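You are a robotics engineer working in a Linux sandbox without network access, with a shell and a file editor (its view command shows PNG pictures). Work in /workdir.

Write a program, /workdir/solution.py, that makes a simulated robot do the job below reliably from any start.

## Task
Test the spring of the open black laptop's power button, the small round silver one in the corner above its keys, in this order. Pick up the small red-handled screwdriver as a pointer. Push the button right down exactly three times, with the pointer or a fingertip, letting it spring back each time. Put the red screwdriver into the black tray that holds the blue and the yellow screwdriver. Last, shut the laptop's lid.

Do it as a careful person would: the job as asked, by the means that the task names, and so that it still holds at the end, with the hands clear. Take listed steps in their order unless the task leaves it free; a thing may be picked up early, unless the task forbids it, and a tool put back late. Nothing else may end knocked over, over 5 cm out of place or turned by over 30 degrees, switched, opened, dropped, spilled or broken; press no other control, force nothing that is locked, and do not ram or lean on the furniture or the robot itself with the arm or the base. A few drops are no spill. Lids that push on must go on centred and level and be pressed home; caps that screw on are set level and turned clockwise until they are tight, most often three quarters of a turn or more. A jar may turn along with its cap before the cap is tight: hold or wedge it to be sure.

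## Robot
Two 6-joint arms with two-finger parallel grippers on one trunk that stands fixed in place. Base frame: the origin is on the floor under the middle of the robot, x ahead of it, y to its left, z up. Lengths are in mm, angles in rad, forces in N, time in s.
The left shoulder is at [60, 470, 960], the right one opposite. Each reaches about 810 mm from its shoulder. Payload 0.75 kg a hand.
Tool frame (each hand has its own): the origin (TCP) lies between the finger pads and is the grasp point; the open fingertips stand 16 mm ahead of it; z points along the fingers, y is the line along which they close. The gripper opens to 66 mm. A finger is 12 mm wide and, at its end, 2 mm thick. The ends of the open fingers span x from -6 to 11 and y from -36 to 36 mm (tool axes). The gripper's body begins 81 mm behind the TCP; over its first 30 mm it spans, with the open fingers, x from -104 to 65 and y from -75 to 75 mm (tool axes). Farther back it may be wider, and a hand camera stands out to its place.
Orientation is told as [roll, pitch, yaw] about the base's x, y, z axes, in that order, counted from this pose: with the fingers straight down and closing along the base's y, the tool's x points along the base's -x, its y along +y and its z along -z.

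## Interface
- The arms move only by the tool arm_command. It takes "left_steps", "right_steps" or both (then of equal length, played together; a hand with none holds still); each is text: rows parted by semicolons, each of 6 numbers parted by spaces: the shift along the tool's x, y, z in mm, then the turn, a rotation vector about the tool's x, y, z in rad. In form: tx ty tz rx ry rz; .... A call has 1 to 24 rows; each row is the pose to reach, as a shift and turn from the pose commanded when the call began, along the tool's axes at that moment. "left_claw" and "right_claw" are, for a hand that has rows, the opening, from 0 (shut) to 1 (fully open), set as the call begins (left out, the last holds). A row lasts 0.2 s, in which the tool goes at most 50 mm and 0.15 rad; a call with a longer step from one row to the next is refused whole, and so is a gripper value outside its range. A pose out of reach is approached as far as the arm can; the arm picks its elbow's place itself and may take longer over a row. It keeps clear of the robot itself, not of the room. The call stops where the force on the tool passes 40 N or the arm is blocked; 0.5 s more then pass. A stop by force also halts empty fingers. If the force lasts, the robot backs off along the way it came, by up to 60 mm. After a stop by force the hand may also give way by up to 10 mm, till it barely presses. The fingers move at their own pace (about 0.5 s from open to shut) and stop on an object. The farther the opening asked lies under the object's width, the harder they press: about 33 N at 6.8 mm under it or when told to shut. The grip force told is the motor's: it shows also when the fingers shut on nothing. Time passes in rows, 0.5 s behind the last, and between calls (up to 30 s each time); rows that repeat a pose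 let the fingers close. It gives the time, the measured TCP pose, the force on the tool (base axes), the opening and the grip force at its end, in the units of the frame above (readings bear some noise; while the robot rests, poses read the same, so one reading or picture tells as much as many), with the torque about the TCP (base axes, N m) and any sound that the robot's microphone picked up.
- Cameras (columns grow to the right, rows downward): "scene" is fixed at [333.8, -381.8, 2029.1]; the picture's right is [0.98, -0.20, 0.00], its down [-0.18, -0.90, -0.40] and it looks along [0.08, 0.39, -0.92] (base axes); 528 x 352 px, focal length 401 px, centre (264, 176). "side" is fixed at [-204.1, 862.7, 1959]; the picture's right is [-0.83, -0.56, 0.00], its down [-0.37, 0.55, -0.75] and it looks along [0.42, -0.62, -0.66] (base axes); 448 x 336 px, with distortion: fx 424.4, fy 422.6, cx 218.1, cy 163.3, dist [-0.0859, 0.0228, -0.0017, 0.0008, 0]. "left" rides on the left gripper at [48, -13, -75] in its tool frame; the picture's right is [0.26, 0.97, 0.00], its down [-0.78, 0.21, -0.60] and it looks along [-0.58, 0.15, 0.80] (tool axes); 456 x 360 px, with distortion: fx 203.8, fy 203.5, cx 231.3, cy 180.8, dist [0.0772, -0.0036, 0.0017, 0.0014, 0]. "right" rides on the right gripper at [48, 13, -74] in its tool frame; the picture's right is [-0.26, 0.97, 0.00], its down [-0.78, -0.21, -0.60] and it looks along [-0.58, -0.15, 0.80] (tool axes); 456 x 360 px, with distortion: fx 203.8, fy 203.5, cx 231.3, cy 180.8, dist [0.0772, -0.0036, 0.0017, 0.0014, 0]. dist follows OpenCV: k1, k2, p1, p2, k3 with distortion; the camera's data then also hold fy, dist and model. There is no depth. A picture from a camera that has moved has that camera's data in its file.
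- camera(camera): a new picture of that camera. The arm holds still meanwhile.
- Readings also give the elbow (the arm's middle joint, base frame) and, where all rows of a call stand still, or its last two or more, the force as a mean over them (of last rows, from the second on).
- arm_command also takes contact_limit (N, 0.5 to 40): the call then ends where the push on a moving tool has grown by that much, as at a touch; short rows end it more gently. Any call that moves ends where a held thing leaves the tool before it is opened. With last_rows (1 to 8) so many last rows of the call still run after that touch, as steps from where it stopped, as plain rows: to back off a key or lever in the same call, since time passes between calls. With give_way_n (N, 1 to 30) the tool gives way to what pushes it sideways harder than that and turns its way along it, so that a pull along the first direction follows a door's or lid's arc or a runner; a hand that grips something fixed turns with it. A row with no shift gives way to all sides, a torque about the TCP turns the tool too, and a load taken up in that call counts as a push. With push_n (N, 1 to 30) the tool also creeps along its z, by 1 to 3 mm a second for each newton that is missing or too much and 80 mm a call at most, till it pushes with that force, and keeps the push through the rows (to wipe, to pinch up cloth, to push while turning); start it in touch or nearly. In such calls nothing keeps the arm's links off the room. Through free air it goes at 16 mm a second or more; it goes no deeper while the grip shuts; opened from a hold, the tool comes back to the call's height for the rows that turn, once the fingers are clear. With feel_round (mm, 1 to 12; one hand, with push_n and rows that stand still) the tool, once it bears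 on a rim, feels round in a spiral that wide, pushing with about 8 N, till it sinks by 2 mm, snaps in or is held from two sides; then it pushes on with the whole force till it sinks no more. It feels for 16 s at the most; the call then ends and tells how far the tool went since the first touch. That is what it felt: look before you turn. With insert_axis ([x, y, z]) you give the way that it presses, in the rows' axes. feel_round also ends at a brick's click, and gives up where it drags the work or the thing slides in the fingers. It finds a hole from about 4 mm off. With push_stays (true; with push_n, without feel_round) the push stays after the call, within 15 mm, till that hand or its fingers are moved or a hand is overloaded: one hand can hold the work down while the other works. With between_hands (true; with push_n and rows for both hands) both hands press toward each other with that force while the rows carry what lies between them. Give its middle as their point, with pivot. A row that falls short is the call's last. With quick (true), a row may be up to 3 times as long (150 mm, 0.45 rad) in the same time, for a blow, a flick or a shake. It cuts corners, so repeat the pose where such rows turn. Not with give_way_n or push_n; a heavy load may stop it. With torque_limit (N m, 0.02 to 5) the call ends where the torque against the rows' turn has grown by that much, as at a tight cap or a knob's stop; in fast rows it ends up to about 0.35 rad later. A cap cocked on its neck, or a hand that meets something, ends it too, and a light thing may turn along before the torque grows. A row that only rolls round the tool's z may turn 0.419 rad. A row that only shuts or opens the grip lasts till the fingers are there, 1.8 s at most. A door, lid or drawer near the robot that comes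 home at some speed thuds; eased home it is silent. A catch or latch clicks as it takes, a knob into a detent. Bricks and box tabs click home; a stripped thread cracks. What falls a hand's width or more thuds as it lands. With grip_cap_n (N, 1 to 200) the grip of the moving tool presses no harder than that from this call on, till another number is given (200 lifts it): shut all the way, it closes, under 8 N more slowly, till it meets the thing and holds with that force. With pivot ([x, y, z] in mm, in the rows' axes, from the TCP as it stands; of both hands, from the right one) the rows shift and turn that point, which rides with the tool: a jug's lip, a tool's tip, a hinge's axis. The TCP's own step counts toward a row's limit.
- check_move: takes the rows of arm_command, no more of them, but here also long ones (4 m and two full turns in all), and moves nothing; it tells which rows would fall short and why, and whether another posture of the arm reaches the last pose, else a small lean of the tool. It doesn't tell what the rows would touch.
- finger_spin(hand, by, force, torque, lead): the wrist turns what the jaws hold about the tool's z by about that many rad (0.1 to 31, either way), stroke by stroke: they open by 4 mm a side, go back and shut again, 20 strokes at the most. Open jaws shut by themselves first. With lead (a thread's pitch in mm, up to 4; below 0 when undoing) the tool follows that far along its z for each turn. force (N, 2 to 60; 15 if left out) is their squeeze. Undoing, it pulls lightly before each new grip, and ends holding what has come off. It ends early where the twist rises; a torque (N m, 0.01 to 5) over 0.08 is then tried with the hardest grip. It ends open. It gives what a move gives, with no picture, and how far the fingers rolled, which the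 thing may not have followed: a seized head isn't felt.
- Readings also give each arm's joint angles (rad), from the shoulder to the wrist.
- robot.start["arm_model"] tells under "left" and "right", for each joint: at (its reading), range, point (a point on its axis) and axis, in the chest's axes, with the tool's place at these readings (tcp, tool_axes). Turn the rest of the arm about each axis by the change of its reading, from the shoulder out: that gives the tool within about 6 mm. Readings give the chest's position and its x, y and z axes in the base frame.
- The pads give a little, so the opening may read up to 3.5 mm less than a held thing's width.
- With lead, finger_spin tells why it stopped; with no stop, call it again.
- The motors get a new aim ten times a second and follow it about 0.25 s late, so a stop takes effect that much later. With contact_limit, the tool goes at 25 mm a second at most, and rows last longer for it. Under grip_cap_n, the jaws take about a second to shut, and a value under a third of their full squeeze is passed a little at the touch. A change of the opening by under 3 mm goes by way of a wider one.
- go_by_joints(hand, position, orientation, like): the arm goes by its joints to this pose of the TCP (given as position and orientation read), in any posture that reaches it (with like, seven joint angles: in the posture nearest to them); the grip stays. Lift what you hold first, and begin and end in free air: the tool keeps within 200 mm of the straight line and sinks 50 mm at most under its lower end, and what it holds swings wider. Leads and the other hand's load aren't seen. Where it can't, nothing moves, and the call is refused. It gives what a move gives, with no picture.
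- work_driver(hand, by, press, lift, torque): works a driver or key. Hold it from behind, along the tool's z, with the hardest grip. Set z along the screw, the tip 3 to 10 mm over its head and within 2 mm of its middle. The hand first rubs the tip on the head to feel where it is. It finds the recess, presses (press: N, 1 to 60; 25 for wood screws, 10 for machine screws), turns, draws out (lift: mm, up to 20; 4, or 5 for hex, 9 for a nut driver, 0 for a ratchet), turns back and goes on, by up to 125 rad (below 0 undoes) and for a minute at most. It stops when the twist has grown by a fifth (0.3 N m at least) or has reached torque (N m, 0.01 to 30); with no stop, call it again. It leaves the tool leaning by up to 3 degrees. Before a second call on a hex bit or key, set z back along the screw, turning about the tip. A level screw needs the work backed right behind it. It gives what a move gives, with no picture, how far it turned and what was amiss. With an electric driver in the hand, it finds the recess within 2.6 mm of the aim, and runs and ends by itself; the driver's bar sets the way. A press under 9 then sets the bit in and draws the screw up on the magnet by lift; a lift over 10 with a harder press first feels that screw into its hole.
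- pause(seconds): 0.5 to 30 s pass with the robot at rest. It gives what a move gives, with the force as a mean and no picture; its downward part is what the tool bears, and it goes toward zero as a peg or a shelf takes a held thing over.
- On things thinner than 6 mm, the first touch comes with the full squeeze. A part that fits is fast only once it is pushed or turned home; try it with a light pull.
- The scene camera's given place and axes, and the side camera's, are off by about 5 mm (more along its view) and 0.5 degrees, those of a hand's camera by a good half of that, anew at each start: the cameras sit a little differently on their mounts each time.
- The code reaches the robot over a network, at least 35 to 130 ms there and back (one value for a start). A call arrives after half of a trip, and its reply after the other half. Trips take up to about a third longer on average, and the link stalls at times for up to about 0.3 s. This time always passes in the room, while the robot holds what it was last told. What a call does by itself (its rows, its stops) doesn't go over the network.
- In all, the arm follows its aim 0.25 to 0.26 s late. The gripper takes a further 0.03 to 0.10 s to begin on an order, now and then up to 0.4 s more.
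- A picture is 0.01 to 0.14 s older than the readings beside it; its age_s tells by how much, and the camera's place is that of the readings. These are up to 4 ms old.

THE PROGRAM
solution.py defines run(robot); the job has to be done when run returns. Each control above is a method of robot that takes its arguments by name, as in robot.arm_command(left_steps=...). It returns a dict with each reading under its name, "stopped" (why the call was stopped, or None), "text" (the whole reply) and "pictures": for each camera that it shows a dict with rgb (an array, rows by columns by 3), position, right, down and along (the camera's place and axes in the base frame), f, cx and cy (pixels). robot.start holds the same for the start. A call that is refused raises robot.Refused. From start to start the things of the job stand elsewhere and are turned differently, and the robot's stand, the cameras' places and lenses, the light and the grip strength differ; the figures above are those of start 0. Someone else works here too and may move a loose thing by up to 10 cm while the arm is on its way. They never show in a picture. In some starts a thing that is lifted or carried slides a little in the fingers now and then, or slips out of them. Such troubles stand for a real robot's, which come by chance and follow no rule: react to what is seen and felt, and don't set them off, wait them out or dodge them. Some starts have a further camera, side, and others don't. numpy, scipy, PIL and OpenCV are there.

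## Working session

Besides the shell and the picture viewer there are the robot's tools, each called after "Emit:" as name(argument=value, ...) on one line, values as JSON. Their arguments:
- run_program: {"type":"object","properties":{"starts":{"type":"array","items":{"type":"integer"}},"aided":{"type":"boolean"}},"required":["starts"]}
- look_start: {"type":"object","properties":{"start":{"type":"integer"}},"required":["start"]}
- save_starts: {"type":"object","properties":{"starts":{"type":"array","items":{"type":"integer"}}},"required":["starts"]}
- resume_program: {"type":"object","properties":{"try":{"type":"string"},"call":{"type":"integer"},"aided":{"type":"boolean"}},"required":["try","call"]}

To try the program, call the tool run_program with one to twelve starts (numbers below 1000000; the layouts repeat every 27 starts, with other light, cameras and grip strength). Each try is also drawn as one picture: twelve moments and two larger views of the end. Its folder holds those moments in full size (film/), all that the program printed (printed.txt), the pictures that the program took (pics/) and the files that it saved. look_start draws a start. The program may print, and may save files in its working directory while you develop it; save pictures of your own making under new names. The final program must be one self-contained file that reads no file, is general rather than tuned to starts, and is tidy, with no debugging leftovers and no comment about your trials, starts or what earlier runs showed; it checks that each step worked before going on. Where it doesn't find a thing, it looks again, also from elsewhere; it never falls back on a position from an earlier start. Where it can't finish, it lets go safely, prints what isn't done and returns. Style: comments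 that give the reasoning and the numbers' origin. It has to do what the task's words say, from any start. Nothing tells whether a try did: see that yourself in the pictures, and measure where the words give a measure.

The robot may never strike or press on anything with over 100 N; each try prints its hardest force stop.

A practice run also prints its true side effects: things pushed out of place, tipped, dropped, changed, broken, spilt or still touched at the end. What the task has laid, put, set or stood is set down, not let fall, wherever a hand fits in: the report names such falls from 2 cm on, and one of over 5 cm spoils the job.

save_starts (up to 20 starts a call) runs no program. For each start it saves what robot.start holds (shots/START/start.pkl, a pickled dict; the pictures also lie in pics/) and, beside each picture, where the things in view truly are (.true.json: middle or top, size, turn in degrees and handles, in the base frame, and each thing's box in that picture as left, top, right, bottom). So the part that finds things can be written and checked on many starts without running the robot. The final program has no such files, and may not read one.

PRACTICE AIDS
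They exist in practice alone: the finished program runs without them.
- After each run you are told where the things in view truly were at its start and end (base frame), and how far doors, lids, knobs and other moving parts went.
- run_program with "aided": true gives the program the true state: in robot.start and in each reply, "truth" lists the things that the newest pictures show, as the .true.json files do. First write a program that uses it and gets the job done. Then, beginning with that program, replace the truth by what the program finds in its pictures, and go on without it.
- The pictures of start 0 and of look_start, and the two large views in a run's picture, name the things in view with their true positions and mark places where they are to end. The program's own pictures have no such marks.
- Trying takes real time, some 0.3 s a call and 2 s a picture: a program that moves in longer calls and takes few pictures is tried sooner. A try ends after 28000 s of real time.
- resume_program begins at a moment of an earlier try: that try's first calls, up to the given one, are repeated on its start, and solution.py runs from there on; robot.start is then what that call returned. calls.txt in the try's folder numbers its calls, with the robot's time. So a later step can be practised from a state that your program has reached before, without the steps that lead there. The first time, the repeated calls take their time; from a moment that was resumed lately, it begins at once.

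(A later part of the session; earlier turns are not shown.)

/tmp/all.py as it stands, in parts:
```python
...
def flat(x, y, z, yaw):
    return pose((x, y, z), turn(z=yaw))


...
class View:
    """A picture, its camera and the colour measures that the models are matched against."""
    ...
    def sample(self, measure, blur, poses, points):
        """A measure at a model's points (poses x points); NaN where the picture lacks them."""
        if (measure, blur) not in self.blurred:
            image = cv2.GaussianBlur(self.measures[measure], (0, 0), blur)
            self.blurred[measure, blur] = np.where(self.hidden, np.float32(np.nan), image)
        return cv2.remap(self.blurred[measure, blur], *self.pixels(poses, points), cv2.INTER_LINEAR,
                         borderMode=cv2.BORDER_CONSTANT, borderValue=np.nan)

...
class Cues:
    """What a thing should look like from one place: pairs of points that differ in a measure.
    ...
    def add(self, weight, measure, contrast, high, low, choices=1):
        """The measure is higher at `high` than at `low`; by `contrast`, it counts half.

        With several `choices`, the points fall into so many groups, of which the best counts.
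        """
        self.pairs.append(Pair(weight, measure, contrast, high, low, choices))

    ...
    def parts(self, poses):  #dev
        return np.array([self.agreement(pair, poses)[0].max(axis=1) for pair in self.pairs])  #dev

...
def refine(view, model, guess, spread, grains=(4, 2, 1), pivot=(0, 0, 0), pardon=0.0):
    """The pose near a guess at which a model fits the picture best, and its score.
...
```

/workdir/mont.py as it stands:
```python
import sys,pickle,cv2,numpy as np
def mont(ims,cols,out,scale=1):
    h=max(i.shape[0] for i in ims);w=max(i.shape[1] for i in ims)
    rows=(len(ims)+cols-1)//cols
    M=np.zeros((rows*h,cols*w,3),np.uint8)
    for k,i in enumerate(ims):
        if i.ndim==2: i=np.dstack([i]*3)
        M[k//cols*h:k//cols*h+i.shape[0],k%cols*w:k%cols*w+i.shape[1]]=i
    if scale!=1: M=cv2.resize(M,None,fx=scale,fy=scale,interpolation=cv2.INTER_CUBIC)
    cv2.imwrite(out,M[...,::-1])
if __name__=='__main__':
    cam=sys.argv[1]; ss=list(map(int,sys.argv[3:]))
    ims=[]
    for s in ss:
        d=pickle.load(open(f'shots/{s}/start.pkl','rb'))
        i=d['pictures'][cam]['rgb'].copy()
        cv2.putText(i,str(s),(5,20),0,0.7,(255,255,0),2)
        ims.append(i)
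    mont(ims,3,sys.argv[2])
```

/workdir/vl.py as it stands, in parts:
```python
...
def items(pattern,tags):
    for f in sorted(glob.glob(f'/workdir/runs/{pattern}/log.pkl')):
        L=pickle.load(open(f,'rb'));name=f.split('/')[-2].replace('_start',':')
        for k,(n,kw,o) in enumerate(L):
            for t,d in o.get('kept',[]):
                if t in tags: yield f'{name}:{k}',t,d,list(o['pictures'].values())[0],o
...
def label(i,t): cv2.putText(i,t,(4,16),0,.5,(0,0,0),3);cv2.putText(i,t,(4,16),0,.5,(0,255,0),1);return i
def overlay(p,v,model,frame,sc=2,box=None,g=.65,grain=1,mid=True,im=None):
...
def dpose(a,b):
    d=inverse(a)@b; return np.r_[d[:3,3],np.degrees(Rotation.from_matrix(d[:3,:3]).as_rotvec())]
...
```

```bash
cd /workdir && grep -nE "inside|stowed|inspect|SETBACK|locate the tray" runs/031_start101/notes.txt | head -80; cat src/d2_models.py
```

```text
7:[9] inspect 0.68 [ 539.8 -207.2  872.8]
17:[17]    locate the tray 0.55 [ 523.  -210.5  878.4] [-0.2 -1.  14. ]
89:[59]    locate the tray 0.61 [ 521.1 -212.5  880.6] [-0.  -0.3 14.4]
95:[61]    locate the tray 0.57 [ 521.  -212.7  880.8] [-0.2 -0.3 14.2]
101:[63]    locate the tray 0.52 [ 520.4 -212.4  880.5] [-0.  -0.1 14.6]
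110:[68]    locate the tray 0.45 [ 520.6 -212.8  880.3] [-0.4 -0.2 14.4]
111:[68] inside [-78.  -15.1  11.6] [ 76.  -14.5  11.6]
114:[74] inspect 0.67 [ 540.4 -207.4  872.7]
115:[74] stowed 0.71
116:[74] inside [-97.5 -15.2  11.3] [ 56.5 -15.1  13.7]
122:[78]    locate the tray 0.63 [ 521.  -212.4  881. ] [ 0.5 -0.2 14.5]
143:[93]    locate the tray 0.59 [ 521.4 -213.   880.7] [-0.8 -0.3 14.5]
149:[95]    locate the tray 0.57 [ 520.7 -213.   880.6] [-0.  -0.1 14.3]
155:[97]    locate the tray 0.54 [ 520.7 -212.9  880.5] [-0.5 -0.2 14.4]
164:[102]    locate the tray 0.44 [ 520.5 -212.9  880.4] [-0.4 -0.3 14.5]
165:[102] inside [-77.3 -16.1  10.2] [ 76.7 -15.4  11.5]
168:[108] inspect 0.68 [ 540.  -206.7  872.9]
169:[108] stowed 0.71
170:[108] inside [-96.6 -16.9  10.3] [ 57.3 -15.   13.1]
176:[112]    locate the tray 0.63 [ 521.3 -211.8  880.8] [ 0.3 -0.3 14.3]
196:[126]    locate the tray 0.62 [ 520.9 -213.5  880.5] [-0.3 -0.2 14.6]
202:[128]    locate the tray 0.57 [ 521.  -213.2  880.8] [ 0.7 -0.4 14.6]
208:[130]    locate the tray 0.53 [ 520.4 -213.7  880.5] [-0.6 -0.1 14.5]
217:[135]    locate the tray 0.46 [ 520.8 -213.6  880.2] [ 0.  -0.3 14.7]
218:[135] inside [-78.6 -14.1  10.8] [ 75.4 -15.3  11.8]
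221:[141] inspect 0.67 [ 540.1 -207.5  873. ]
222:[141] stowed 0.71
223:[141] inside [-97.5 -14.7  10.9] [ 56.5 -16.8  14.3]
229:[145]    locate the tray 0.64 [ 521.  -213.1  880.6] [ 0.8  0.  14.6]
249:[159]    locate the tray 0.59 [ 521.5 -210.3  880.6] [-0.2 -0.  13.6]
255:[161]    locate the tray 0.58 [ 521.  -210.   881.2] [ 1.7 -0.4 13.7]
261:[163]    locate the tray 0.54 [ 520.7 -210.5  880.4] [-0.2 -0.1 13.7]
270:[168]    locate the tray 0.44 [ 520.7 -210.5  880.3] [-0.8 -0.3 13.7]
271:[168] inside [-78.  -15.9  10.6] [ 76.  -16.5  12. ]
274:[174] inspect 0.67 [ 540.3 -207.3  873.1]
275:[174] stowed 0.70
276:[174] inside [-97.3 -13.   11. ] [ 56.7 -15.   13.5]
282:[178]    locate the tray 0.64 [ 521.4 -212.8  880.6] [ 0.7  0.1 14.4]
302:[192]    locate the tray 0.61 [ 522.  -208.9  880.8] [-0.4 -0.4 13.3]
308:[194]    locate the tray 0.56 [ 521.4 -208.8  880.9] [ 0.2 -0.1 13.1]
314:[196]    locate the tray 0.53 [ 521.  -208.8  880.6] [-0.5 -0.1 13.2]
323:[201]    locate the tray 0.46 [ 520.8 -208.8  880.2] [-0.6 -0.2 13.4]
324:[201] inside [-78.5 -14.8  10.8] [ 75.5 -15.7  11.9]
327:[207] inspect 0.67 [ 540.8 -205.2  872.5]
328:[207] stowed 0.71
329:[207] inside [-97.4 -13.9  11.1] [ 56.5 -14.5  13.3]
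335:[211]    locate the tray 0.64 [ 521.5 -210.3  880.1] [-1.6  0.2 13.5]
355:[225]    locate the tray 0.59 [ 522.1 -209.9  880.7] [ 0.  -0.3 13.7]
361:[227]    locate the tray 0.57 [ 521.1 -209.9  880.4] [-1.3  0.1 13.9]
367:[229]    locate the tray 0.53 [ 521.1 -209.9  880.3] [-0.7 -0.2 13.8]
376:[234]    locate the tray 0.45 [ 521.5 -210.4  880.4] [ 0.3 -0.3 13.8]
377:[234] inside [-78.6 -15.1  10.6] [ 75.4 -15.8  11.5]
380:[240] inspect 0.67 [ 540.4 -204.7  873.1]
381:[240] stowed 0.70
382:[240] inside [-97.5 -15.7  10.5] [ 56.4 -15.4  12.8]
388:[244]    locate the tray 0.64 [ 521.7 -208.9  880.8] [ 0.7 -0.3 13.6]
408:[258]    locate the tray 0.60 [ 522.9 -214.9  880. ] [-2.3 -0.2 15.4]
414:[260]    locate the tray 0.56 [ 523.  -214.6  880.9] [ 0.4 -0.3 15. ]
420:[262]    locate the tray 0.54 [ 522.4 -214.7  880.4] [-0.7 -0.1 15. ]
429:[267]    locate the tray 0.45 [ 522.8 -215.2  880.1] [ 0.1 -0.5 15.3]
430:[267] inside [-77.8 -15.2  11.1] [ 76.2 -15.3  12.1]
433:[273] inspect 0.67 [ 541.9 -209.2  873. ]
434:[273] stowed 0.71
435:[273] inside [-98.4 -14.6  11.2] [ 55.6 -12.8  13.8]
441:[277]    locate the tray 0.64 [ 522.9 -214.2  881. ] [ 1.1 -0.2 15.1]
461:[291]    locate the tray 0.61 [ 522.3 -207.8  880.8] [-0.3 -0.4 13.6]
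467:[293]    locate the tray 0.57 [ 521.5 -207.9  880.4] [-1.6 -0.3 13.9]
473:[295]    locate the tray 0.54 [ 521.4 -208.1  880.1] [-1.3 -0.  13.4]
482:[300]    locate the tray 0.45 [ 521.7 -208.5  880.3] [ 0.  -0.4 13.5]
483:[300] inside [-77.9 -15.2  11.2] [ 76.1 -16.   11.8]
486:[306] inspect 0.68 [ 539.8 -199.2  873. ]
487:[306] stowed 0.70
488:[306] inside [-96.5 -23.   11. ] [ 57.5 -23.2  13.6]


# ----------------------------------------------------------------------------
# What the things look like
# ----------------------------------------------------------------------------
def fingers_model(cues):
    """The outline of the open fingers, dark against the bench."""
    outline = np.array([(19.1, 16.7, -29), (9, 0, FINGERTIP), (-1.2, 0, FINGERTIP), (-15.5, 3.5, -29)])
    for side in (-1, 1):
        corners = (outline + FULL_GAP / 2 * Y_AXIS) * (1, side, 1)
        for a, b in zip(corners, corners[1:]):
            points = a + np.outer(np.linspace(0.08, 0.92, 10), b - a)
            cues.edge(1, "light", 30, points, b - a, points - corners.mean(axis=0))


def driver_model(cues, held=False):
    """A silver cap, a black grip, a red band and a bright shaft."""
    facing = unit(cues.eye * (0, 1, 1))
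    side = np.cross(X_AXIS, facing)

    def flanks(first, last, radius, sign=1):
        outward = np.repeat([side, -side], 8, axis=0)
        stations = np.tile(np.linspace(first, last, 8), 2)
        return np.outer(stations, X_AXIS) + radius * outward, X_AXIS, -sign * outward

    def ring(station, radius, sign=1):
        angles = np.linspace(-0.9, 0.9, 7)
        outward = np.outer(np.cos(angles), facing) + np.outer(np.sin(angles), side)
        return station * X_AXIS + radius * outward, np.cross(X_AXIS, outward), sign * X_AXIS

    cues.edge(3, "red", 25, *flanks(BAND_START + 3, BAND_END - 5, DRIVER_RADIUS))
    cues.edge(1, "red", 25, *ring(BAND_START, DRIVER_RADIUS))
    cues.edge(1, "red", 25, *ring(BAND_END, DRIVER_RADIUS, -1))
    cues.edge(1, "light", 30, *ring(CAP_END, DRIVER_RADIUS, -1))
    cues.edge(3 if held else 1, "pale", 20, *flanks(2, CAP_END - 1, CAP_RADIUS))
    grip = flanks(CAP_END + 3, BAND_START - 3, DRIVER_RADIUS, -1)
    shaft = flanks(NOSE_END + 6, DRIVER_LENGTH - 10, SHAFT_RADIUS)
    if held:
        cues.edge(1, "pale", 20, *shaft)
        cues.edge(1, "pale", 20, *ring(DRIVER_LENGTH - 2, 0.3, -1))
    else:
        # On wood the black grip stands out, on black the shaft.
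        cues.edge(2, "light", 30, np.vstack([grip[0], shaft[0]]), X_AXIS, np.vstack([grip[2], shaft[2]]), 2)


def held_model(cues):
    driver_model(cues, held=True)


def box_edges(eye, frame, low, high, wanted):
    """Points on some edges of a box, with the edges' directions and the ways out from them.

    `wanted` picks an edge by its way out and by how many of its two faces the eye sees.
    """
    eye, bounds, found = apply(inverse(frame), eye), np.array([low, high], float), []
    for run, (a, b) in enumerate(((1, 2), (0, 2), (0, 1))):
        for i, j in itertools.product((0, 1), repeat=2):
            point, out = bounds[0] + 3, np.zeros(3)
            point[[a, b]], out[[a, b]] = (bounds[i, a], bounds[j, b]), (2 * i - 1, 2 * j - 1)
            while wanted(out, np.sum(out * (eye - point) > 0)) and point[run] < high[run] - 2:
                found.append((point.copy(), np.eye(3)[run], out))
                # About evenly spaced in the picture.
                point[run] += min(14, 0.04 * np.linalg.norm(point - eye))
    points, along, outward = np.transpose(found, (1, 0, 2)) @ frame[:3, :3].T
    return points + frame[:3, 3], along, outward


def on_outline(_, faces):
    return faces == 1


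def walls_model(cues):
    """A black box on the wooden bench; its rim is grey, and lighter than the walls inside."""
    outer = (*-TRAY_HALF, 0), (*TRAY_HALF, TRAY_HEIGHT)
    inner = (*TRAY_WALL - TRAY_HALF, 0), (*TRAY_HALF - TRAY_WALL, TRAY_HEIGHT)
    cues.edge(2, "light", 30, *box_edges(cues.eye, pose(), *outer, on_outline))
    points, along, outward = box_edges(cues.eye, pose(), *outer, lambda out, _: out[2] > 0)
    cues.edge(1, "yellow", 10, points, along, outward * (1, 1, 0))
    points, along, outward = box_edges(cues.eye, pose(), *inner, lambda out, faces: out[2] > 0 and faces == 1)
    cues.edge(1, "light", 15, points, along, outward * (1, 1, 0))


def tray_model(cues):
    walls_model(cues)
    bands_model(cues)


LANES = np.arange(-45.0, 46, 3)


def bands_model(cues):
    """A blue and a yellow band, each in some lane along the tray's floor."""
    middles = np.array([(x, y, TRAY_FLOOR + DRIVER_RADIUS) for y in LANES for x in (-14, -14, 0, 0, 14, 14)])
    beside = middles + np.tile([(0, 13, 0), (0, -13, 0)], (len(middles) // 2, 1))
    for colour in ("blue", "yellow"):
        cues.add(1, colour, 20, middles, beside, len(LANES))


def free_lane(view, tray):
    """Where across the tray the fingers have the most room between its walls and contents."""
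    cues = Cues(view, bands_model, tray, 2)
    taken = [LANES[cues.agreement(pair, tray[None])[0].argmax()] for pair in cues.pairs]
    # The fingers widen upward: at the rim's height they need 12 mm more than at the floor.
    room = [np.abs(LANES - lane) - DRIVER_RADIUS for lane in taken]
    room.append(TRAY_HALF[1] - TRAY_WALL - 12 - np.abs(LANES))
    note("lanes", taken)  #dev
    return LANES[np.min(room, axis=0).argmax()]


# The keys' letters, row by row from the right; "-" and "'" lie off the lattice.
ROW_STEP, KEY_STEP = np.array([-19.15, -5.05, 0]), KEY_PITCH * Y_AXIS
ROWS = [[(-20.2, 34.3, 1.2) + ROW_STEP * row + KEY_STEP * column for column in range(2 * (row == 3), 12)]
        for row in range(4)]
LETTERS = np.delete(np.vstack(ROWS), [1, 25], axis=0)
ROW_ENDS = np.array([row[end] for end in (0, -1) for row in ROWS])

# Shifted by whole keys, the keyboard looks much the same.
KEY_SHIFTS = [ROW_STEP * row + KEY_STEP * column for row in (-1, 0, 1) for column in range(-3, 4) if row or column]


def letters_model(cues):
    """White letters on black keys, and none beyond the rows' ends."""
    marks, probes = LETTERS, np.zeros((1, 3))
    if cues.step * np.linalg.norm(cues.eye) < 1.5:
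        # Where a letter covers many pixels it takes several probes; near ones count double.
        marks = np.vstack([LETTERS, LETTERS[LETTERS[:, 1] < 100]])
        probes = np.array([(x, y, 0) for x in (-2.7, 0, 2.7) for y in (-1, 1)])

    def lighter(weight, letters, offsets):
        cues.add(weight, "light", 40, *(np.vstack([spots + probe for probe in probes])
                                        for spots in (letters, letters + offsets)))

    for axis in (X_AXIS, Y_AXIS):
        lighter(1, np.vstack([marks, marks]), np.repeat([axis, -axis], len(marks), axis=0) * KEY_PITCH / 2)
    lighter(0.5, ROW_ENDS, np.repeat([-KEY_STEP, KEY_STEP], 4, axis=0))


def corner_model(cues):
    """The round button, lighter than the deck, and what lies round it.

    The letters repeat every 19 mm; the keyboard's dark right edge and the screen's corner
    tell which of them is which.
    """
    letters_model(cues)
    angles = np.arange(24) * np.pi / 12
    outward = np.column_stack([np.cos(angles), np.sin(angles), 0 * angles])
    rim = BUTTON_RADIUS * outward + np.outer(np.where(outward @ cues.eye < 0, 1.8, 0.7), UP)
    cues.edge(1.5, "light", 10, rim, np.cross(UP, outward), -outward)
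    cues.edge(0.5, "yellow", 6, rim, np.cross(UP, outward), -outward)
    key_edges = [(x - 19 * row, 21.9 - 5.1 * row, 1.2) for row in range(4) for x in (-28, -24, -20, -16)]
    cues.edge(0.5, "light", 10, np.array(key_edges), X_AXIS, Y_AXIS)
    lid = lid_frame(pose(), LID_OPEN)
    side = apply(lid, SCREEN_CORNER - np.outer(np.linspace(3, 60, 12), X_AXIS))
    foot = apply(lid, SCREEN_CORNER + np.outer(np.linspace(3, 30, 8), Y_AXIS))
    cues.edge(0.6, "light", 8, side, lid[:3, 0], -lid[:3, 1])
    cues.edge(0.4, "light", 8, foot, lid[:3, 1], lid[:3, 0])


def laptop_model(cues):
    """For finding the laptop from afar: the letters, the button and the screen behind them."""
    letters_model(cues)
    ring = [11 * turn(z=angle)[:, 0] for angle in np.arange(8) * np.pi / 4]
    cues.add(0.3, "light", 30, np.tile(BUTTON_TOP * UP, (8, 1)), np.array(ring))
    cues.edge(0.7, "light", 30, *box_edges(cues.eye, lid_frame(pose(), LID_OPEN), *LID_BOX, on_outline))


LID_BOX = (-LID_LENGTH, DECK_Y[0], LID_FRONT), (0, DECK_Y[1], LID_BACK)

# model, enough: what is searched for, and the score that tells it from look-alikes.
# detail, plain, pardon: the same for a close look, in which the fingers hide much of it.
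# middle, height, yaws, step: the point that is searched for, and the search's lattice.
# repeats: shifts by which a fit may be mistaken.
Thing = namedtuple("Thing", "name model enough detail plain pardon middle height yaws step repeats")
DRIVER = Thing("the red screwdriver", driver_model, 0.52, driver_model, 0.4, 0,
               (45, 0, 0), BENCH_Z + DRIVER_RADIUS, range(0, 360, 12), 6.25, ())
TRAY = Thing("the tray", tray_model, 0.48, walls_model, 0.26, 0.8,
             (0, 0, 0), BENCH_Z, range(-90, 90, 10), 10, ())
LAPTOP = Thing("the laptop", laptop_model, 0.3, corner_model, 0.3, 0.35,
               (-50, 123, 0), DECK_Z, range(-39, 40, 3), 5, KEY_SHIFTS)
# The part of the bench that the right arm can work on, and spots to look at in a search.
WORK_MIDDLE, WORK_HALF = np.array([550, -150, BENCH_Z]), np.array([260, 560, 100])
LOOKOUTS = [(x, y, BENCH_Z) for x, y in ((400, -280), (590, -450), (400, 20), (420, -520), (590, -180))]
```

```bash
cd /workdir && cat src/d_view.py; cat vl.py
```

```text
# ----------------------------------------------------------------------------
# Pictures
# ----------------------------------------------------------------------------
# Corners of a finger's two convex parts, in the tool frame with y counted from its pad.
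FINGER_PARTS = (
    ((9, 0, 16), (-1, 0, 16), (22, 6, -44), (23, 22, -44), (-20, 5, -44), (-20, 27, -44),
     (-27, 8, -66)),
    ((24, 9, -44), (25, 30, -44), (26, 27, -52), (17, 43, -56), (10, 45, -60), (-20, 27, -44),
     (-27, 9, -70), (20, 8, -70), (-27, 60, -70)))


class View:
    """A picture, its camera and the colour measures that the models are matched against."""

    def __init__(self, picture, on_hand=False, correction=(0, 0, 0)):
        self.on_hand = on_hand
        axes = np.transpose([picture[key] for key in ("right", "down", "along")])
        self.frame = pose(np.add(picture["position"], correction), axes)
        self.place = self.frame[:3, 3]
        self.focal = (picture["f"], picture.get("fy", picture["f"]))
        self.centre = (picture["cx"], picture["cy"])
        self.dist = [float(k) for k in picture.get("dist", np.zeros(5))]
        rgb = np.asarray(picture["rgb"], np.float32)
        r, g, b = np.moveaxis(rgb, 2, 0)
        # "red" is weighted so that the wooden bench reads about 0 under any colour cast.
        # "pale" is high for silver and white, and low for wood, colours and black.
        self.measures = {"light": (r + g + b) / 3, "red": r - g - 0.7 * np.maximum(g - b, 0),
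                         "pale": 1.5 * rgb.min(axis=2) - 0.5 * rgb.max(axis=2),
                         "blue": np.maximum(b - r, 0), "yellow": g - b}
        self.hidden = np.zeros(r.shape, np.uint8)
        self.blurred = {}

    def pixels(self, poses, points):
        """Columns and rows (poses x points) of a model's points; -99 outside the lens' field."""
        to_camera = (inverse(self.frame) @ poses).astype(np.float32)
        points = np.column_stack([points, np.ones(len(points))]).astype(np.float32).T
        depth = np.maximum(to_camera[:, 2] @ points, 1e-3)
        x, y = to_camera[:, 0] @ points / depth, to_camera[:, 1] @ points / depth
        square = np.minimum(x * x + y * y, 9)
        k1, k2, p1, p2, k3 = self.dist
        gain = 1 + square * (k1 + square * (k2 + square * k3)) + 2 * (p1 * y + p2 * x)
        column = self.focal[0] * (x * gain + p2 * square) + self.centre[0]
        row = self.focal[1] * (y * gain + p1 * square) + self.centre[1]
        column[square >= 9] = -99
        return column, row

    def pixel_size(self, point):
        """The width (mm) that one pixel covers at a point."""
        return np.linalg.norm(point - self.place) / self.focal[0]

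    def shows(self, point, margin):
        """Whether any of the bench within `margin` of a point is in the picture."""
        spots = [(x, y, 0) for x in (-margin, 0, margin) for y in (-margin, 0, margin)]
        return not np.isnan(self.sample("light", 0.7, pose(point)[None], spots)).all()

    def sample(self, measure, blur, poses, points):
        """A measure at a model's points (poses x points); NaN where the picture lacks them."""
        if (measure, blur) not in self.blurred:
            image = cv2.GaussianBlur(self.measures[measure], (0, 0), blur)
            self.blurred[measure, blur] = np.where(self.hidden, np.float32(np.nan), image)
        return cv2.remap(self.blurred[measure, blur], *self.pixels(poses, points), cv2.INTER_LINEAR,
                         borderMode=cv2.BORDER_CONSTANT, borderValue=np.nan)

    def hide(self, frame, points, margin=3):
        """Leave out what lies within the outline of these points."""
        corners = np.vstack(self.pixels(frame[None], points)).T
        corners = corners[corners[:, 0] != -99].round().astype(np.int32)
        if len(corners) > 2:
            hull = cv2.convexHull(corners)
            cv2.fillConvexPoly(self.hidden, hull, 1)
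            cv2.polylines(self.hidden, [hull], True, 1, 2 * margin)
            self.blurred.clear()

    def hide_fingers(self, tool, gap):
        for side, part in itertools.product((-1, 1), FINGER_PARTS):
            self.hide(tool, np.add(part, (0, gap / 2, 0)) * (1, side, 1))

    def hide_driver(self, driver):
        for first, last, radius in ((0, NOSE_END, DRIVER_RADIUS), (NOSE_END, DRIVER_LENGTH, 2)):
            self.hide(driver, [(x, radius * np.cos(a), radius * np.sin(a))
                               for x in (first, last) for a in np.arange(12) * np.pi / 6])

    def hide_arm(self, arm):
        tool = arm.tool
        joints = [arm.shoulder, np.array(arm.link.reading[arm.side + "_elbow"]),
                  backed(tool, HAND)[:3, 3], backed(tool, 60)[:3, 3]]
        cube = 40 * np.array(list(itertools.product((-1, 1), repeat=3)))
        for a, b in zip(joints, joints[1:]):
            self.hide(pose(), np.vstack([a + cube, b + cube]), 1)
        self.hide(tool, hand_outline(arm.gap), 1)


Pair = namedtuple("Pair", "weight measure contrast high low choices")


class Cues:
    """What a thing should look like from one place: pairs of points that differ in a measure.

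    `grain` is the coarseness in pixels: a coarse model is found from farther off, a fine
    one is more exact. `pardon` (0 to 1) is how far it is forgiven that parts are hidden.
    """

    def __init__(self, view, model, frame, grain, pardon=0.0):
        self.view, self.blur, self.pardon, self.pairs = view, 0.7 * grain, pardon, []
        self.eye = apply(inverse(frame), view.place)
        self.step = grain / view.focal[0]
        model(self)

    def add(self, weight, measure, contrast, high, low, choices=1):
        """The measure is higher at `high` than at `low`; by `contrast`, it counts half.

        With several `choices`, the points fall into so many groups, of which the best counts.
        """
        self.pairs.append(Pair(weight, measure, contrast, high, low, choices))

    def edge(self, weight, measure, contrast, points, along, rising, choices=1):
        """An edge through points, running `along`; the measure is higher on the `rising` side."""
        rays = points - self.eye
        across = unit(np.cross(along, rays))
        across *= np.sign(np.sum(across * rising, axis=1, keepdims=True))
        across *= self.step * np.linalg.norm(rays, axis=1, keepdims=True)
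        self.add(weight, measure, contrast, points + across, points - across, choices)

    def agreement(self, pair, poses):
        """How well (-1 to 1) a cue holds, by pose and choice, and the share of it that is hidden."""
        values = self.view.sample(pair.measure, self.blur, poses, np.vstack([pair.high, pair.low]))
        rise = np.subtract(*np.hsplit(values, 2))
        hidden, rise = np.isnan(rise).mean(axis=1), np.nan_to_num(rise)
        return (rise / (np.abs(rise) + pair.contrast)).reshape(len(poses), pair.choices, -1).mean(axis=2), hidden

    def parts(self, poses):  #dev
        return np.array([self.agreement(pair, poses)[0].max(axis=1) for pair in self.pairs])  #dev

    def score(self, poses):
        total = weight = 0
        for pair in self.pairs:
            agreement, hidden = self.agreement(pair, poses)
            total += pair.weight * agreement.max(axis=1)
            weight += pair.weight * (1 - self.pardon * hidden)
        return total / weight


def refine(view, model, guess, spread, grains=(4, 2, 1), pivot=(0, 0, 0), pardon=0.0):
    """The pose near a guess at which a model fits the picture best, and its score.

    `spread` is the guess' uncertainty along and about its own axes (mm, degrees). The search
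    is a differential evolution, which gets over the false fits of repeating patterns.
    """
    random = np.random.default_rng(0)
    scale = np.array(spread) * np.repeat((1, np.pi / 180), 3)

    def poses(steps):
        moves = np.tile(np.eye(4), (len(steps), 1, 1))
        moves[:, :3, :3] = Rotation.from_rotvec(steps[:, 3:] * scale[3:]).as_matrix()
        moves[:, :3, 3] = steps[:, :3] * scale[:3] + pivot - moves[:, :3, :3] @ pivot
        return guess @ moves

    def merit(steps):
        return cues.score(poses(steps)) / (1 + 0.008 * np.sum(steps**2, axis=1))

    size, best = 80, guess
    steps = 1.2 * random.normal(size=(4000, 6))
    for grain in grains:
        cues = Cues(view, model, best, grain, pardon)
        merits = merit(steps)
        order = np.argsort(-merits)[:size]
        steps, merits = steps[order], merits[order]
        for _ in range(40):
            leaders = np.argsort(-merits)[random.integers(size // 5, size=size)]
            a, b = random.integers(size, size=(2, size))
            trials = steps + random.uniform(0.4, 1, (size, 1)) * (steps[leaders] - steps + steps[a] - steps[b])
            gained = merit(trials)
            better = gained > merits
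            steps[better], merits[better] = trials[better], gained[better]
        best = poses(steps[[merits.argmax()]])[0]
        # The next, finer model starts round the survivors, and once more round the guess.
        steps = np.vstack([steps[merits.argmax()], 0.3 * random.normal(size=(10 * size, 6)),
                           np.repeat(steps, 10, axis=0) + 0.15 * random.normal(size=(10 * size, 6))])
    return best, cues.score(best[None])[0]


def rivalled(view, model, fit, repeats, pardon=0.0):
    """A fit, or one of its repeats if that fits better."""
    if not repeats:
        return fit
    frames = fit[0] @ np.array([pose(shift) for shift in repeats])
    rivals = frames[np.argsort(-Cues(view, model, fit[0], 2, pardon).score(frames))[:2]]
    tilt = 1.5 if view.on_hand else 0.4
    fits = [refine(view, model, rival, (3, 3, 2 * tilt, tilt, tilt, 1.5), (2, 1), pardon=pardon) for rival in rivals]
    return max([fit] + fits, key=lambda fit: fit[1])


def search(view, thing, guess, reach=150):
    """The best fit of a level thing whose middle is within `reach` of a guess, and its score."""
    # A hand camera may be tilted by some degrees against its reading, so that things seem
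    # to lie higher or lower than they do. A fixed one is off by half a degree.
    tilt, rises = (3, (-18, 0, 18)) if view.on_hand else (0.5, (0,))
    lattice = np.arange(-50, 50, thing.step) + thing.step / 2
    shifts = np.array([pose((x, y, z)) for x in lattice for y in lattice for z in rises])
    tiles = np.arange(50 - reach, reach, 100)
    finds = []
    # Tile by tile, since a thing looks different from near by and from far off.
    for shift in itertools.product(tiles, tiles, [0]):
        middle = apply(guess, thing.middle) * (1, 1, 0) + thing.height * UP + shift
        if np.any(np.abs(middle - WORK_MIDDLE) > WORK_HALF) or not view.shows(middle, margin=50):
            continue
        grain = max(1, round(0.8 * thing.step / view.pixel_size(middle)))
        best = []
        for yaw in heading(guess) + np.radians(thing.yaws):
            centred = flat(*middle, yaw) @ inverse(pose(thing.middle))
            scores = Cues(view, thing.model, centred, grain).score(shifts @ centred)
            best.append((scores.max(), shifts[scores.argmax()] @ centred, grain))
        finds.append(max(best, key=lambda find: find[0]))
    finds.sort(key=lambda find: -find[0])
    fits = [refine(view, thing.model, frame, (thing.step, thing.step, 3 * tilt, tilt, tilt, 5),
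                   (grain, (grain + 1) / 2, 1), thing.middle) for _, frame, grain in finds[:4]]
    return rivalled(view, thing.model, max(fits, key=lambda fit: fit[1], default=(guess, 0)), thing.repeats)
import glob,pickle,sys,time
def src(*names): return ''.join(open(f'/workdir/src/{f}.py').read() for f in names)
exec(src('a_head','b_arm','c_room','d_view','d2_models'))
def note(*a): pass
from mont import mont
np.set_printoptions(precision=2,suppress=True,linewidth=200)
def load(run): return pickle.load(open(glob.glob(f'/workdir/runs/{run}/log.pkl')[0],'rb'))
def items(pattern,tags):
    for f in sorted(glob.glob(f'/workdir/runs/{pattern}/log.pkl')):
        L=pickle.load(open(f,'rb'));name=f.split('/')[-2].replace('_start',':')
        for k,(n,kw,o) in enumerate(L):
            for t,d in o.get('kept',[]):
                if t in tags: yield f'{name}:{k}',t,d,list(o['pictures'].values())[0],o
def bright(p,g=.65): return np.ascontiguousarray((255*(p['rgb']/255.)**g).astype(np.uint8))
def label(i,t): cv2.putText(i,t,(4,16),0,.5,(0,0,0),3);cv2.putText(i,t,(4,16),0,.5,(0,255,0),1);return i
def overlay(p,v,model,frame,sc=2,box=None,g=.65,grain=1,mid=True,im=None):
    if im is None:
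        im=bright(p,g); im[v.hidden>0]//=2
        im=cv2.resize(im,None,fx=sc,fy=sc,interpolation=cv2.INTER_CUBIC)
    c=Cues(v,model,frame,grain)
    for w,m,k,hi,lo,_ in c.pairs:
        near=np.linalg.norm(hi-lo,axis=1).mean()<2.2*c.step*np.linalg.norm(hi-c.eye,axis=1).mean() and mid
        for pts,col in ([((hi+lo)/2,(0,255,0))] if near else [(hi,(255,0,255)),(lo,(0,200,255))]):
            u,w_=v.pixels(frame[None],pts)
            for a,b in zip(u[0],w_[0]):
                if a!=-99: cv2.circle(im,(int(((a+.5)*sc-.5)*8),int(((b+.5)*sc-.5)*8)),8,col,-1,cv2.LINE_AA,3)
    if box is not None: im=np.ascontiguousarray(im[int(box[1]*sc):int(box[3]*sc),int(box[0]*sc):int(box[2]*sc)])
    return im
def dpose(a,b):
    d=inverse(a)@b; return np.r_[d[:3,3],np.degrees(Rotation.from_matrix(d[:3,:3]).as_rotvec())]
_M={}
def mount(name):
    """camera correction (tool axes) of the run that an item comes from"""
    run=name.rsplit(':',1)[0].replace(':','_start')
    if run not in _M:
        L=load(run); l=type('L',(),{})(); l.reading=L[0][2]; tool=Arm(l,'right').tool
        fr,sc=refine(View(L[0][2]['pictures']['right'],True),fingers_model,tool,(5,4,6,.01,.01,.01),(8,4,2,1))
        _M[run]=apply(inverse(fr),tool[:3,3])
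    return _M[run]
```

```bash
cd /workdir && export OMP_NUM_THREADS=1 OPENBLAS_NUM_THREADS=1 && cat > t41.py <<'E'
from vl import *
ims=[]
for name,t,d,p,o in list(items('031_start101',('inspect','stowed')))[:3]:
    v=View(p,True)
    if t=='inspect':
        im=overlay(p,v,walls_model,d['found'],sc=3,box=(100,60,360,300))
    else:
        im=overlay(p,v,driver_model,d['found'],sc=3,box=(100,60,360,300))
    ims.append(label(im,name+t))
cv2.imwrite('v/z.png',np.hstack(ims[:2])[...,::-1])
E
python t41.py; cat src/a_head.py
```

```text
"""Test a laptop's power button with a screwdriver, stow the screwdriver, shut the lid."""

import contextlib
import itertools
from collections import namedtuple

import cv2
import numpy as np
from scipy.spatial.transform import Rotation

# ----------------------------------------------------------------------------
# Sizes of the things (mm), measured on the things themselves
# ----------------------------------------------------------------------------
BENCH_Z = 880.0
# The underside of the lamp that hangs over the bench's front edge.
LAMP_Z = 1500.0

# Screwdriver frame: origin in the middle of the cap's end face, x toward the tip.
DRIVER_LENGTH = 154.0
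DRIVER_RADIUS, CAP_RADIUS, SHAFT_RADIUS = 6.3, 5.9, 1.6
CAP_END, BAND_START, BAND_END, NOSE_END = 12.2, 50.3, 89.0, 97.0

# Tray frame: origin on the bench under its middle, x along its length.
TRAY_HALF = np.array([93.0, 58.0])
TRAY_WALL, TRAY_FLOOR, TRAY_HEIGHT = 4.0, 4.0, 39.0

# Laptop frame: origin on the deck under the button's middle, x toward the lid, y along
# the hinge to the left.
DECK_Z = 905.0
DECK_X, DECK_Y = (-200.0, 24.0), (-31.0, 276.0)
BUTTON_RADIUS, BUTTON_TOP = 6.1, 2.0
KEY_PITCH = 19.05
HINGE = np.array([18.4, 0.0, 5.0])
LID_LENGTH, LID_FRONT, LID_BACK = 220.0, -2.0, 6.0
LID_OPEN = np.radians(85.3)
# In the lid's frame, see lid_frame().
SCREEN_CORNER = np.array([-14.2, -20.2, LID_FRONT])

X_AXIS, Y_AXIS, UP = np.eye(3)


class Trouble(Exception):
    """A step cannot be finished."""


class Setback(Trouble):
    """A step has gone wrong in a way that a fresh start may mend."""


# ----------------------------------------------------------------------------
# Poses are 4 x 4 matrices
# ----------------------------------------------------------------------------
def turn(x=0.0, y=0.0, z=0.0):
    """The rotation matrix of a rotation vector."""
    return Rotation.from_rotvec([x, y, z]).as_matrix()


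def pose(place=(0.0, 0.0, 0.0), axes=None):
    result = np.eye(4)
    result[:3, 3] = place
    if axes is not None:
        result[:3, :3] = axes
    return result


def apply(frame, points):
    return np.asarray(points, float) @ frame[:3, :3].T + frame[:3, 3]


def shifted(frame, shift):
    return pose(frame[:3, 3] + shift, frame[:3, :3])


def backed(tool, distance):
    """A tool pose drawn back along its fingers."""
    return shifted(tool, -distance * tool[:3, 2])


def heading(frame):
    return np.arctan2(frame[1, 0], frame[0, 0])


def flat(x, y, z, yaw):
    return pose((x, y, z), turn(z=yaw))


def levelled(frame, point=(0, 0, 0)):
    """A frame made level by turning it about one of its own points."""
    return flat(*apply(frame, point), heading(frame)) @ pose(np.negative(point))


def angle_between(a, b):
    return Rotation.from_matrix(a[:3, :3].T @ b[:3, :3]).magnitude()


def wrap(angle):
    return (angle + np.pi) % (2 * np.pi) - np.pi


def unit(vector):
    return np.asarray(vector, float) / np.linalg.norm(vector, axis=-1, keepdims=True)


inverse = np.linalg.inv
```

View /workdir/v/z.png

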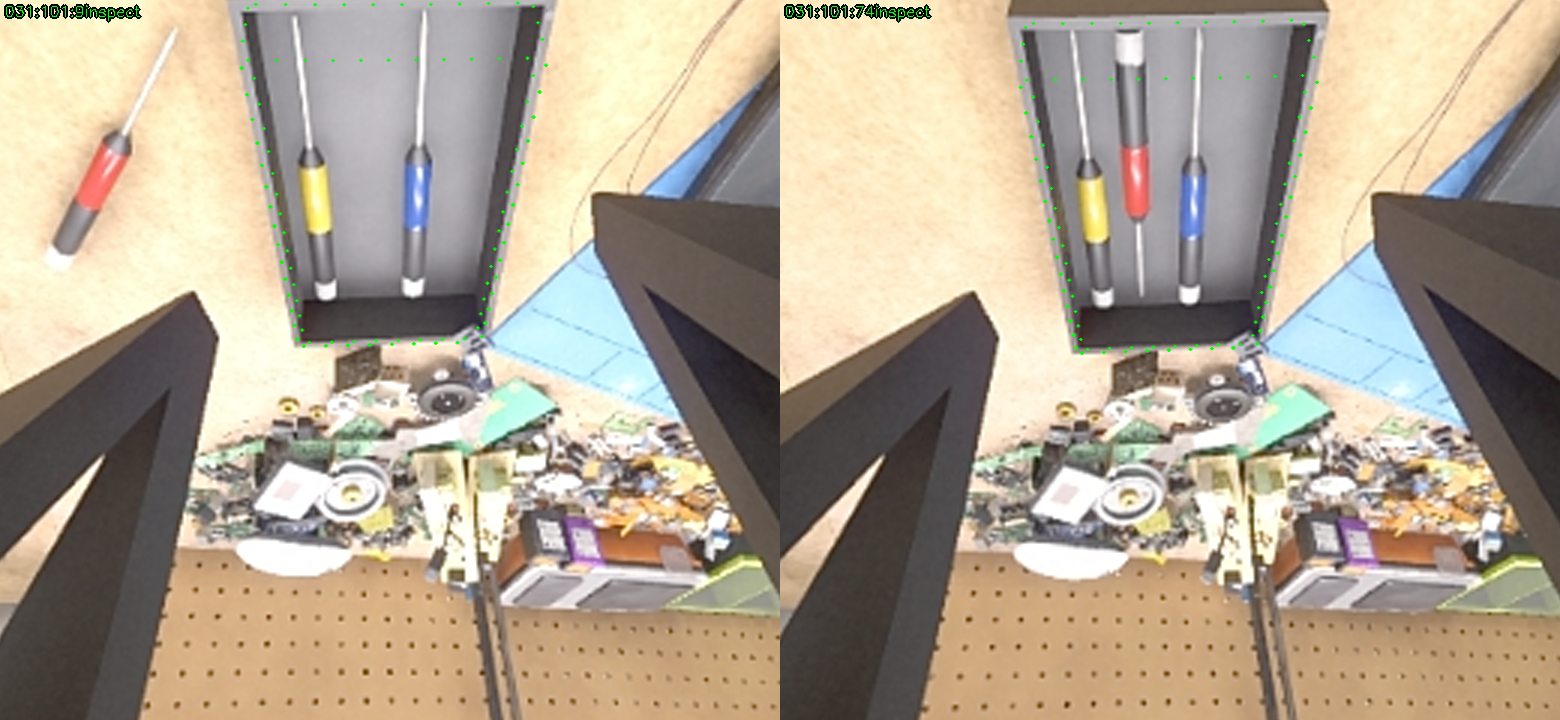

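```bash
cd /workdir && export OMP_NUM_THREADS=1 OPENBLAS_NUM_THREADS=1 && cat t36.py; cat > t41.py <<'E'
from vl import *
ims=[]
for name,t,d,p,o in list(items('031_start101',('inspect',)))[:2]:
    v=View(p,True)
    g=flat(521,-212,880,np.radians(14.5))
    f,s=refine(v,tray_model,g,(6,6,6,3,3,3))
    f2,s2=refine(v,walls_model,g,(6,6,6,3,3,3))
    print(name,d['score'],d['found'][:3,3],Cues(v,tray_model,d['found'],1).parts(d['found'][None]).T)
    print('   ',s,f[:3,3],Cues(v,tray_model,f,1).parts(f[None]).T, dpose(g,f))
    print('   ',s2,f2[:3,3],Cues(v,tray_model,f2,1).parts(f2[None]).T, dpose(g,f2))
    ims+=[overlay(p,v,walls_model,x,sc=3,box=(150,20,310,200),g=1) for x in (d['found'],f)]
cv2.imwrite('v/z.png',np.hstack(ims)[...,::-1])
E
python t41.py
```

```text
from vl import *
ims=[]
for run in sys.argv[1:]:
  it=[x for x in items(run,['locate']) if x[2]['thing']=='the tray' and x[2]['held'] is not None]
  for name,t,d,p,o in [it[-4],it[-2],it[-1]]:
    v=View(p,True); v.hide_driver(d['tool']@d['held']); v.hide_fingers(d['tool'],d['gap'])
    ims.append(label(overlay(p,v,walls_model,d['found'],1.35,g=.5),f"{name} {d['score']:.2f}"))
mont(ims,3,'v/z.png')
031:101:9 0.6764492988586426 [ 539.81 -207.2   872.83] [[0.48 0.49 0.74 0.86 0.87]]
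    0.6644915739695231 [ 523.6  -212.7   881.49] [[0.63 0.68 0.84 0.58 0.63]] [ 2.34 -1.33  1.49 -0.53  0.01 -0.18]
    0.7087535858154297 [ 522.97 -212.3   879.82] [[0.66 0.69 0.83 0.56 0.58]] [ 1.83 -0.79 -0.18  0.27  0.15 -0.01]
031:101:74 0.674605131149292 [ 540.41 -207.43  872.69] [[0.48 0.48 0.72 0.85 0.86]]
    0.649581511815389 [ 523.08 -212.61  879.99] [[0.65 0.67 0.82 0.55 0.56]] [ 1.86 -1.11 -0.01 -0.28  0.31  0.07]
    0.6978252530097961 [ 522.97 -212.77  880.1 ] [[0.65 0.67 0.82 0.55 0.56]] [ 1.72 -1.24  0.1  -0.29  0.37  0.04]
```

View /workdir/v/z.png

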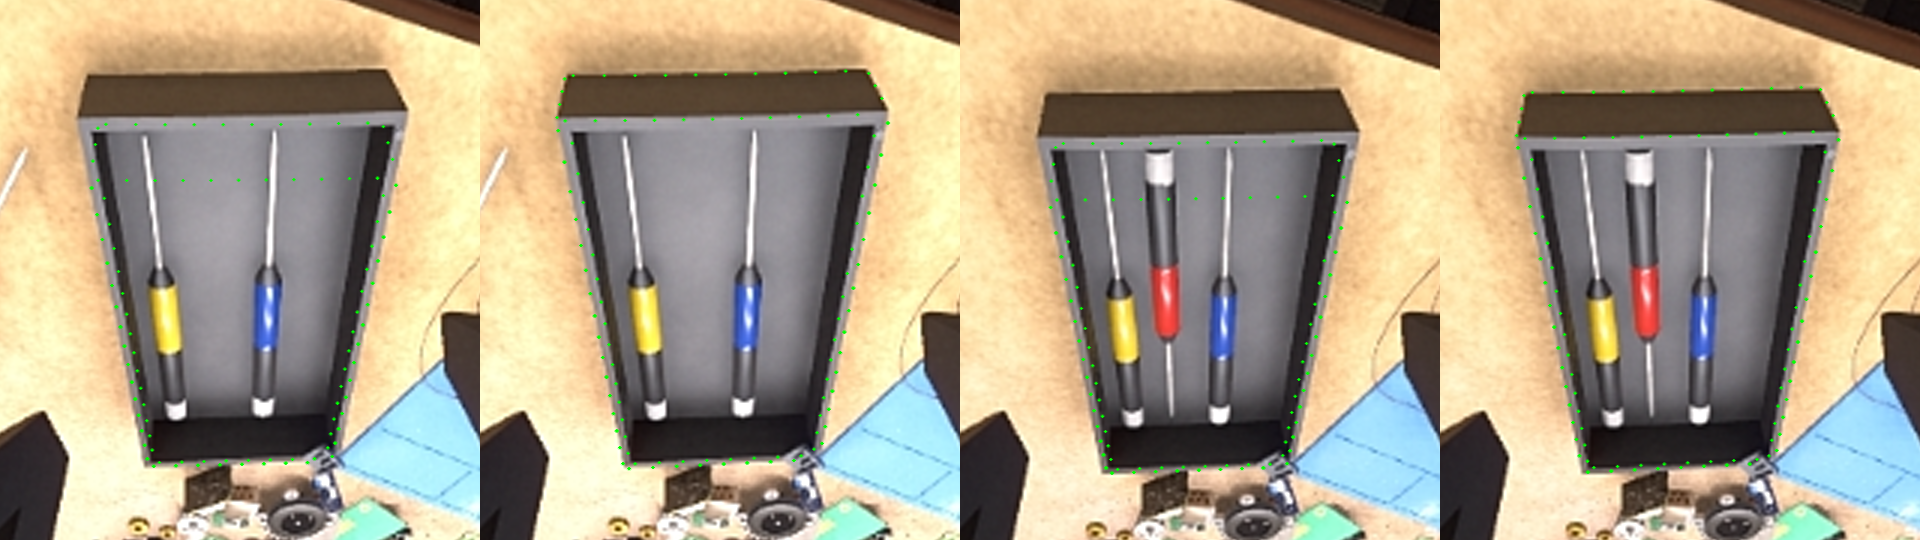

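```bash
cd /workdir && export OMP_NUM_THREADS=1 OPENBLAS_NUM_THREADS=1 && cat > t42.py <<'E'
from vl import *
seen=set()
for pat in ('031*','030*','029*'):
  for name,t,d,p,o in items(pat,('inspect',)):
    run=name.rsplit(':',1)[0]
    if run in seen: continue
    seen.add(run)
    v=View(p,True)
    f,s=refine(v,walls_model,d['found'],(20,6,10,3,3,3),(8,4,2,1))
    out=[]
    for col in ('blue','yellow'):
        xs=np.arange(-80,81,1.);ys=np.arange(-46,47,1.)
        P=np.array([(x,y,12) for y in ys for x in xs])
        m=v.sample(col,.7,f[None],P).reshape(len(ys),len(xs))
        m=np.nan_to_num(m)
        j=np.argmax(cv2.blur(m,(30,5)).max(axis=1)); row=m[j-1:j+2].mean(0); on=xs[row>.5*row.max()]
        out.append((ys[j],on.min(),on.max()))
    print(name,'%.2f %.2f'%(d['score'],s),dpose(f,d['found']).round(1),np.array(out).ravel())
E
python t42.py
```

```text
031:100:9 0.61 0.61 [ 22.    4.4 -10.3   3.3   3.7   1.3] [ 15.  -5.  31. -35.  -6.  32.]
031:101:9 0.68 0.71 [17.7  0.5 -7.   0.6  4.5 -0.4] [ 12.  -6.  30. -36.  -6.  31.]
031:102:12 0.62 0.61 [17.   2.2 -5.7  0.9  3.8  1.1] [ 14.  -7.  30. -36.  -6.  30.]
031:103:9 0.64 0.53 [ 2.9 -0.5 -0.5 -0.4 -0.8 -0.6] [ 13. -21.  19. -37. -21.  19.]
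031:104:9 0.67 0.59 [ 3.3 -2.3  2.3  0.9  0.2  0.1] [-14. -23.  14.  37. -24.  14.]
031:105:9 0.68 0.62 [ 0.5  0.7 -0.7  0.3 -0.6  0.1] [-13. -23.  14.  39. -23.  14.]
031:106:9 0.65 0.67 [16.9 -0.7 -6.   1.4  4.5  1.3] [ 13.  -6.  31. -36.  -5.  30.]
031:107:9 0.55 0.60 [ 4.4  0.3  1.1  0.4 -0.2  0. ] [ 14.  -5.  30. -36.  -6.  31.]
031:108:9 0.72 0.66 [ 2.4 -1.5 -4.2  1.2 -0.3  0. ] [-13. -22.  15.  37. -23.  15.]
031:109:9 0.59 0.60 [ 27.1  11.6 -18.3   2.    2.1   0.7] [ 15.  -5.  31. -36.  -5.  32.]
031:110:9 0.64 0.59 [ 0.2  1.7 -1.6 -0.1  0.5  0.2] [-12. -24.  14.  39. -24.  13.]
031:111:9 0.65 0.57 [ 0.2 -0.7 -1.5 -0.9  0.1 -0.1] [-14. -21.  15.  37. -23.  14.]
030:213:6 0.70 0.66 [ 1.6 -0.8  1.9  0.2 -0.3 -0.4] [-13. -24.  13.  38. -24.  13.]
030:217:6 0.58 0.57 [22.   6.9 -8.6  1.3  5.6  1.1] [ 15.  -6.  32. -35.  -7.  31.]
030:219:6 0.69 0.61 [-1.8 -0.1 -0.6  0.  -0.1  0.1] [-14. -22.  15.  37. -23.  14.]
030:220:6 0.59 0.59 [ 23.9  11.5 -21.3   2.2   2.3   0.5] [ 15.  -4.  31. -36.  -6.  32.]
030:222:6 0.56 0.62 [  2.2 -11.2  16.2   0.1  -2.1  -0.5] [ 14.  -4.  31. -36.  -5.  30.]
030:223:6 0.54 0.54 [ 23.3   8.6 -12.5   3.1   3.4   0.5] [ 14.  -6.  32. -36.  -6.  32.]
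030:226:11 0.60 0.62 [13.2  3.6 -4.7  0.8  0.1  0.1] [ 14.  -8.  30. -35.  -8.  29.]
030:235:8 0.50 0.58 [ -5.3 -13.3  16.6   2.9  -1.    0.5] [ 14.  -5.  31. -35.  -7.  31.]
029:211:5 0.62 0.53 [ 0.9 -0.3 -0.9 -0.7 -1.6 -0.2] [ 13. -21.  19. -37. -21.  20.]
029:212:5 0.68 0.59 [-0.7 -0.3  0.6  0.6  0.2  0.3] [-13. -22.  15.  37. -23.  14.]
029:217:5 0.58 0.57 [-2.3 -3.8  6.  -1.1  2.9  1.7] [ 15.  -6.  32. -35.  -7.  31.]
029:219:5 0.69 0.61 [ 1.6 -0.  -2.3 -0.4 -0.1 -0. ] [-14. -22.  15.  37. -23.  15.]
029:220:5 0.59 0.56 [-1.1 -2.8  4.6 -0.9  2.6  2.4] [ 15.  -4.  31. -36.  -7.  31.]
029:222:5 0.61 0.62 [-2.3 -4.3  6.4 -1.5  3.3  2. ] [ 15.  -2.  31. -36.  -5.  30.]
029:223:5 0.56 0.57 [ 0.2 -0.   0.   2.7  0.   0.1] [ 15.  -6.  32. -36.  -6.  31.]
029:66:5 0.57 0.61 [-1.8  3.2  4.4  3.2  0.6  0.2] [ 14.  -7.  31. -36.  -8.  29.]
```

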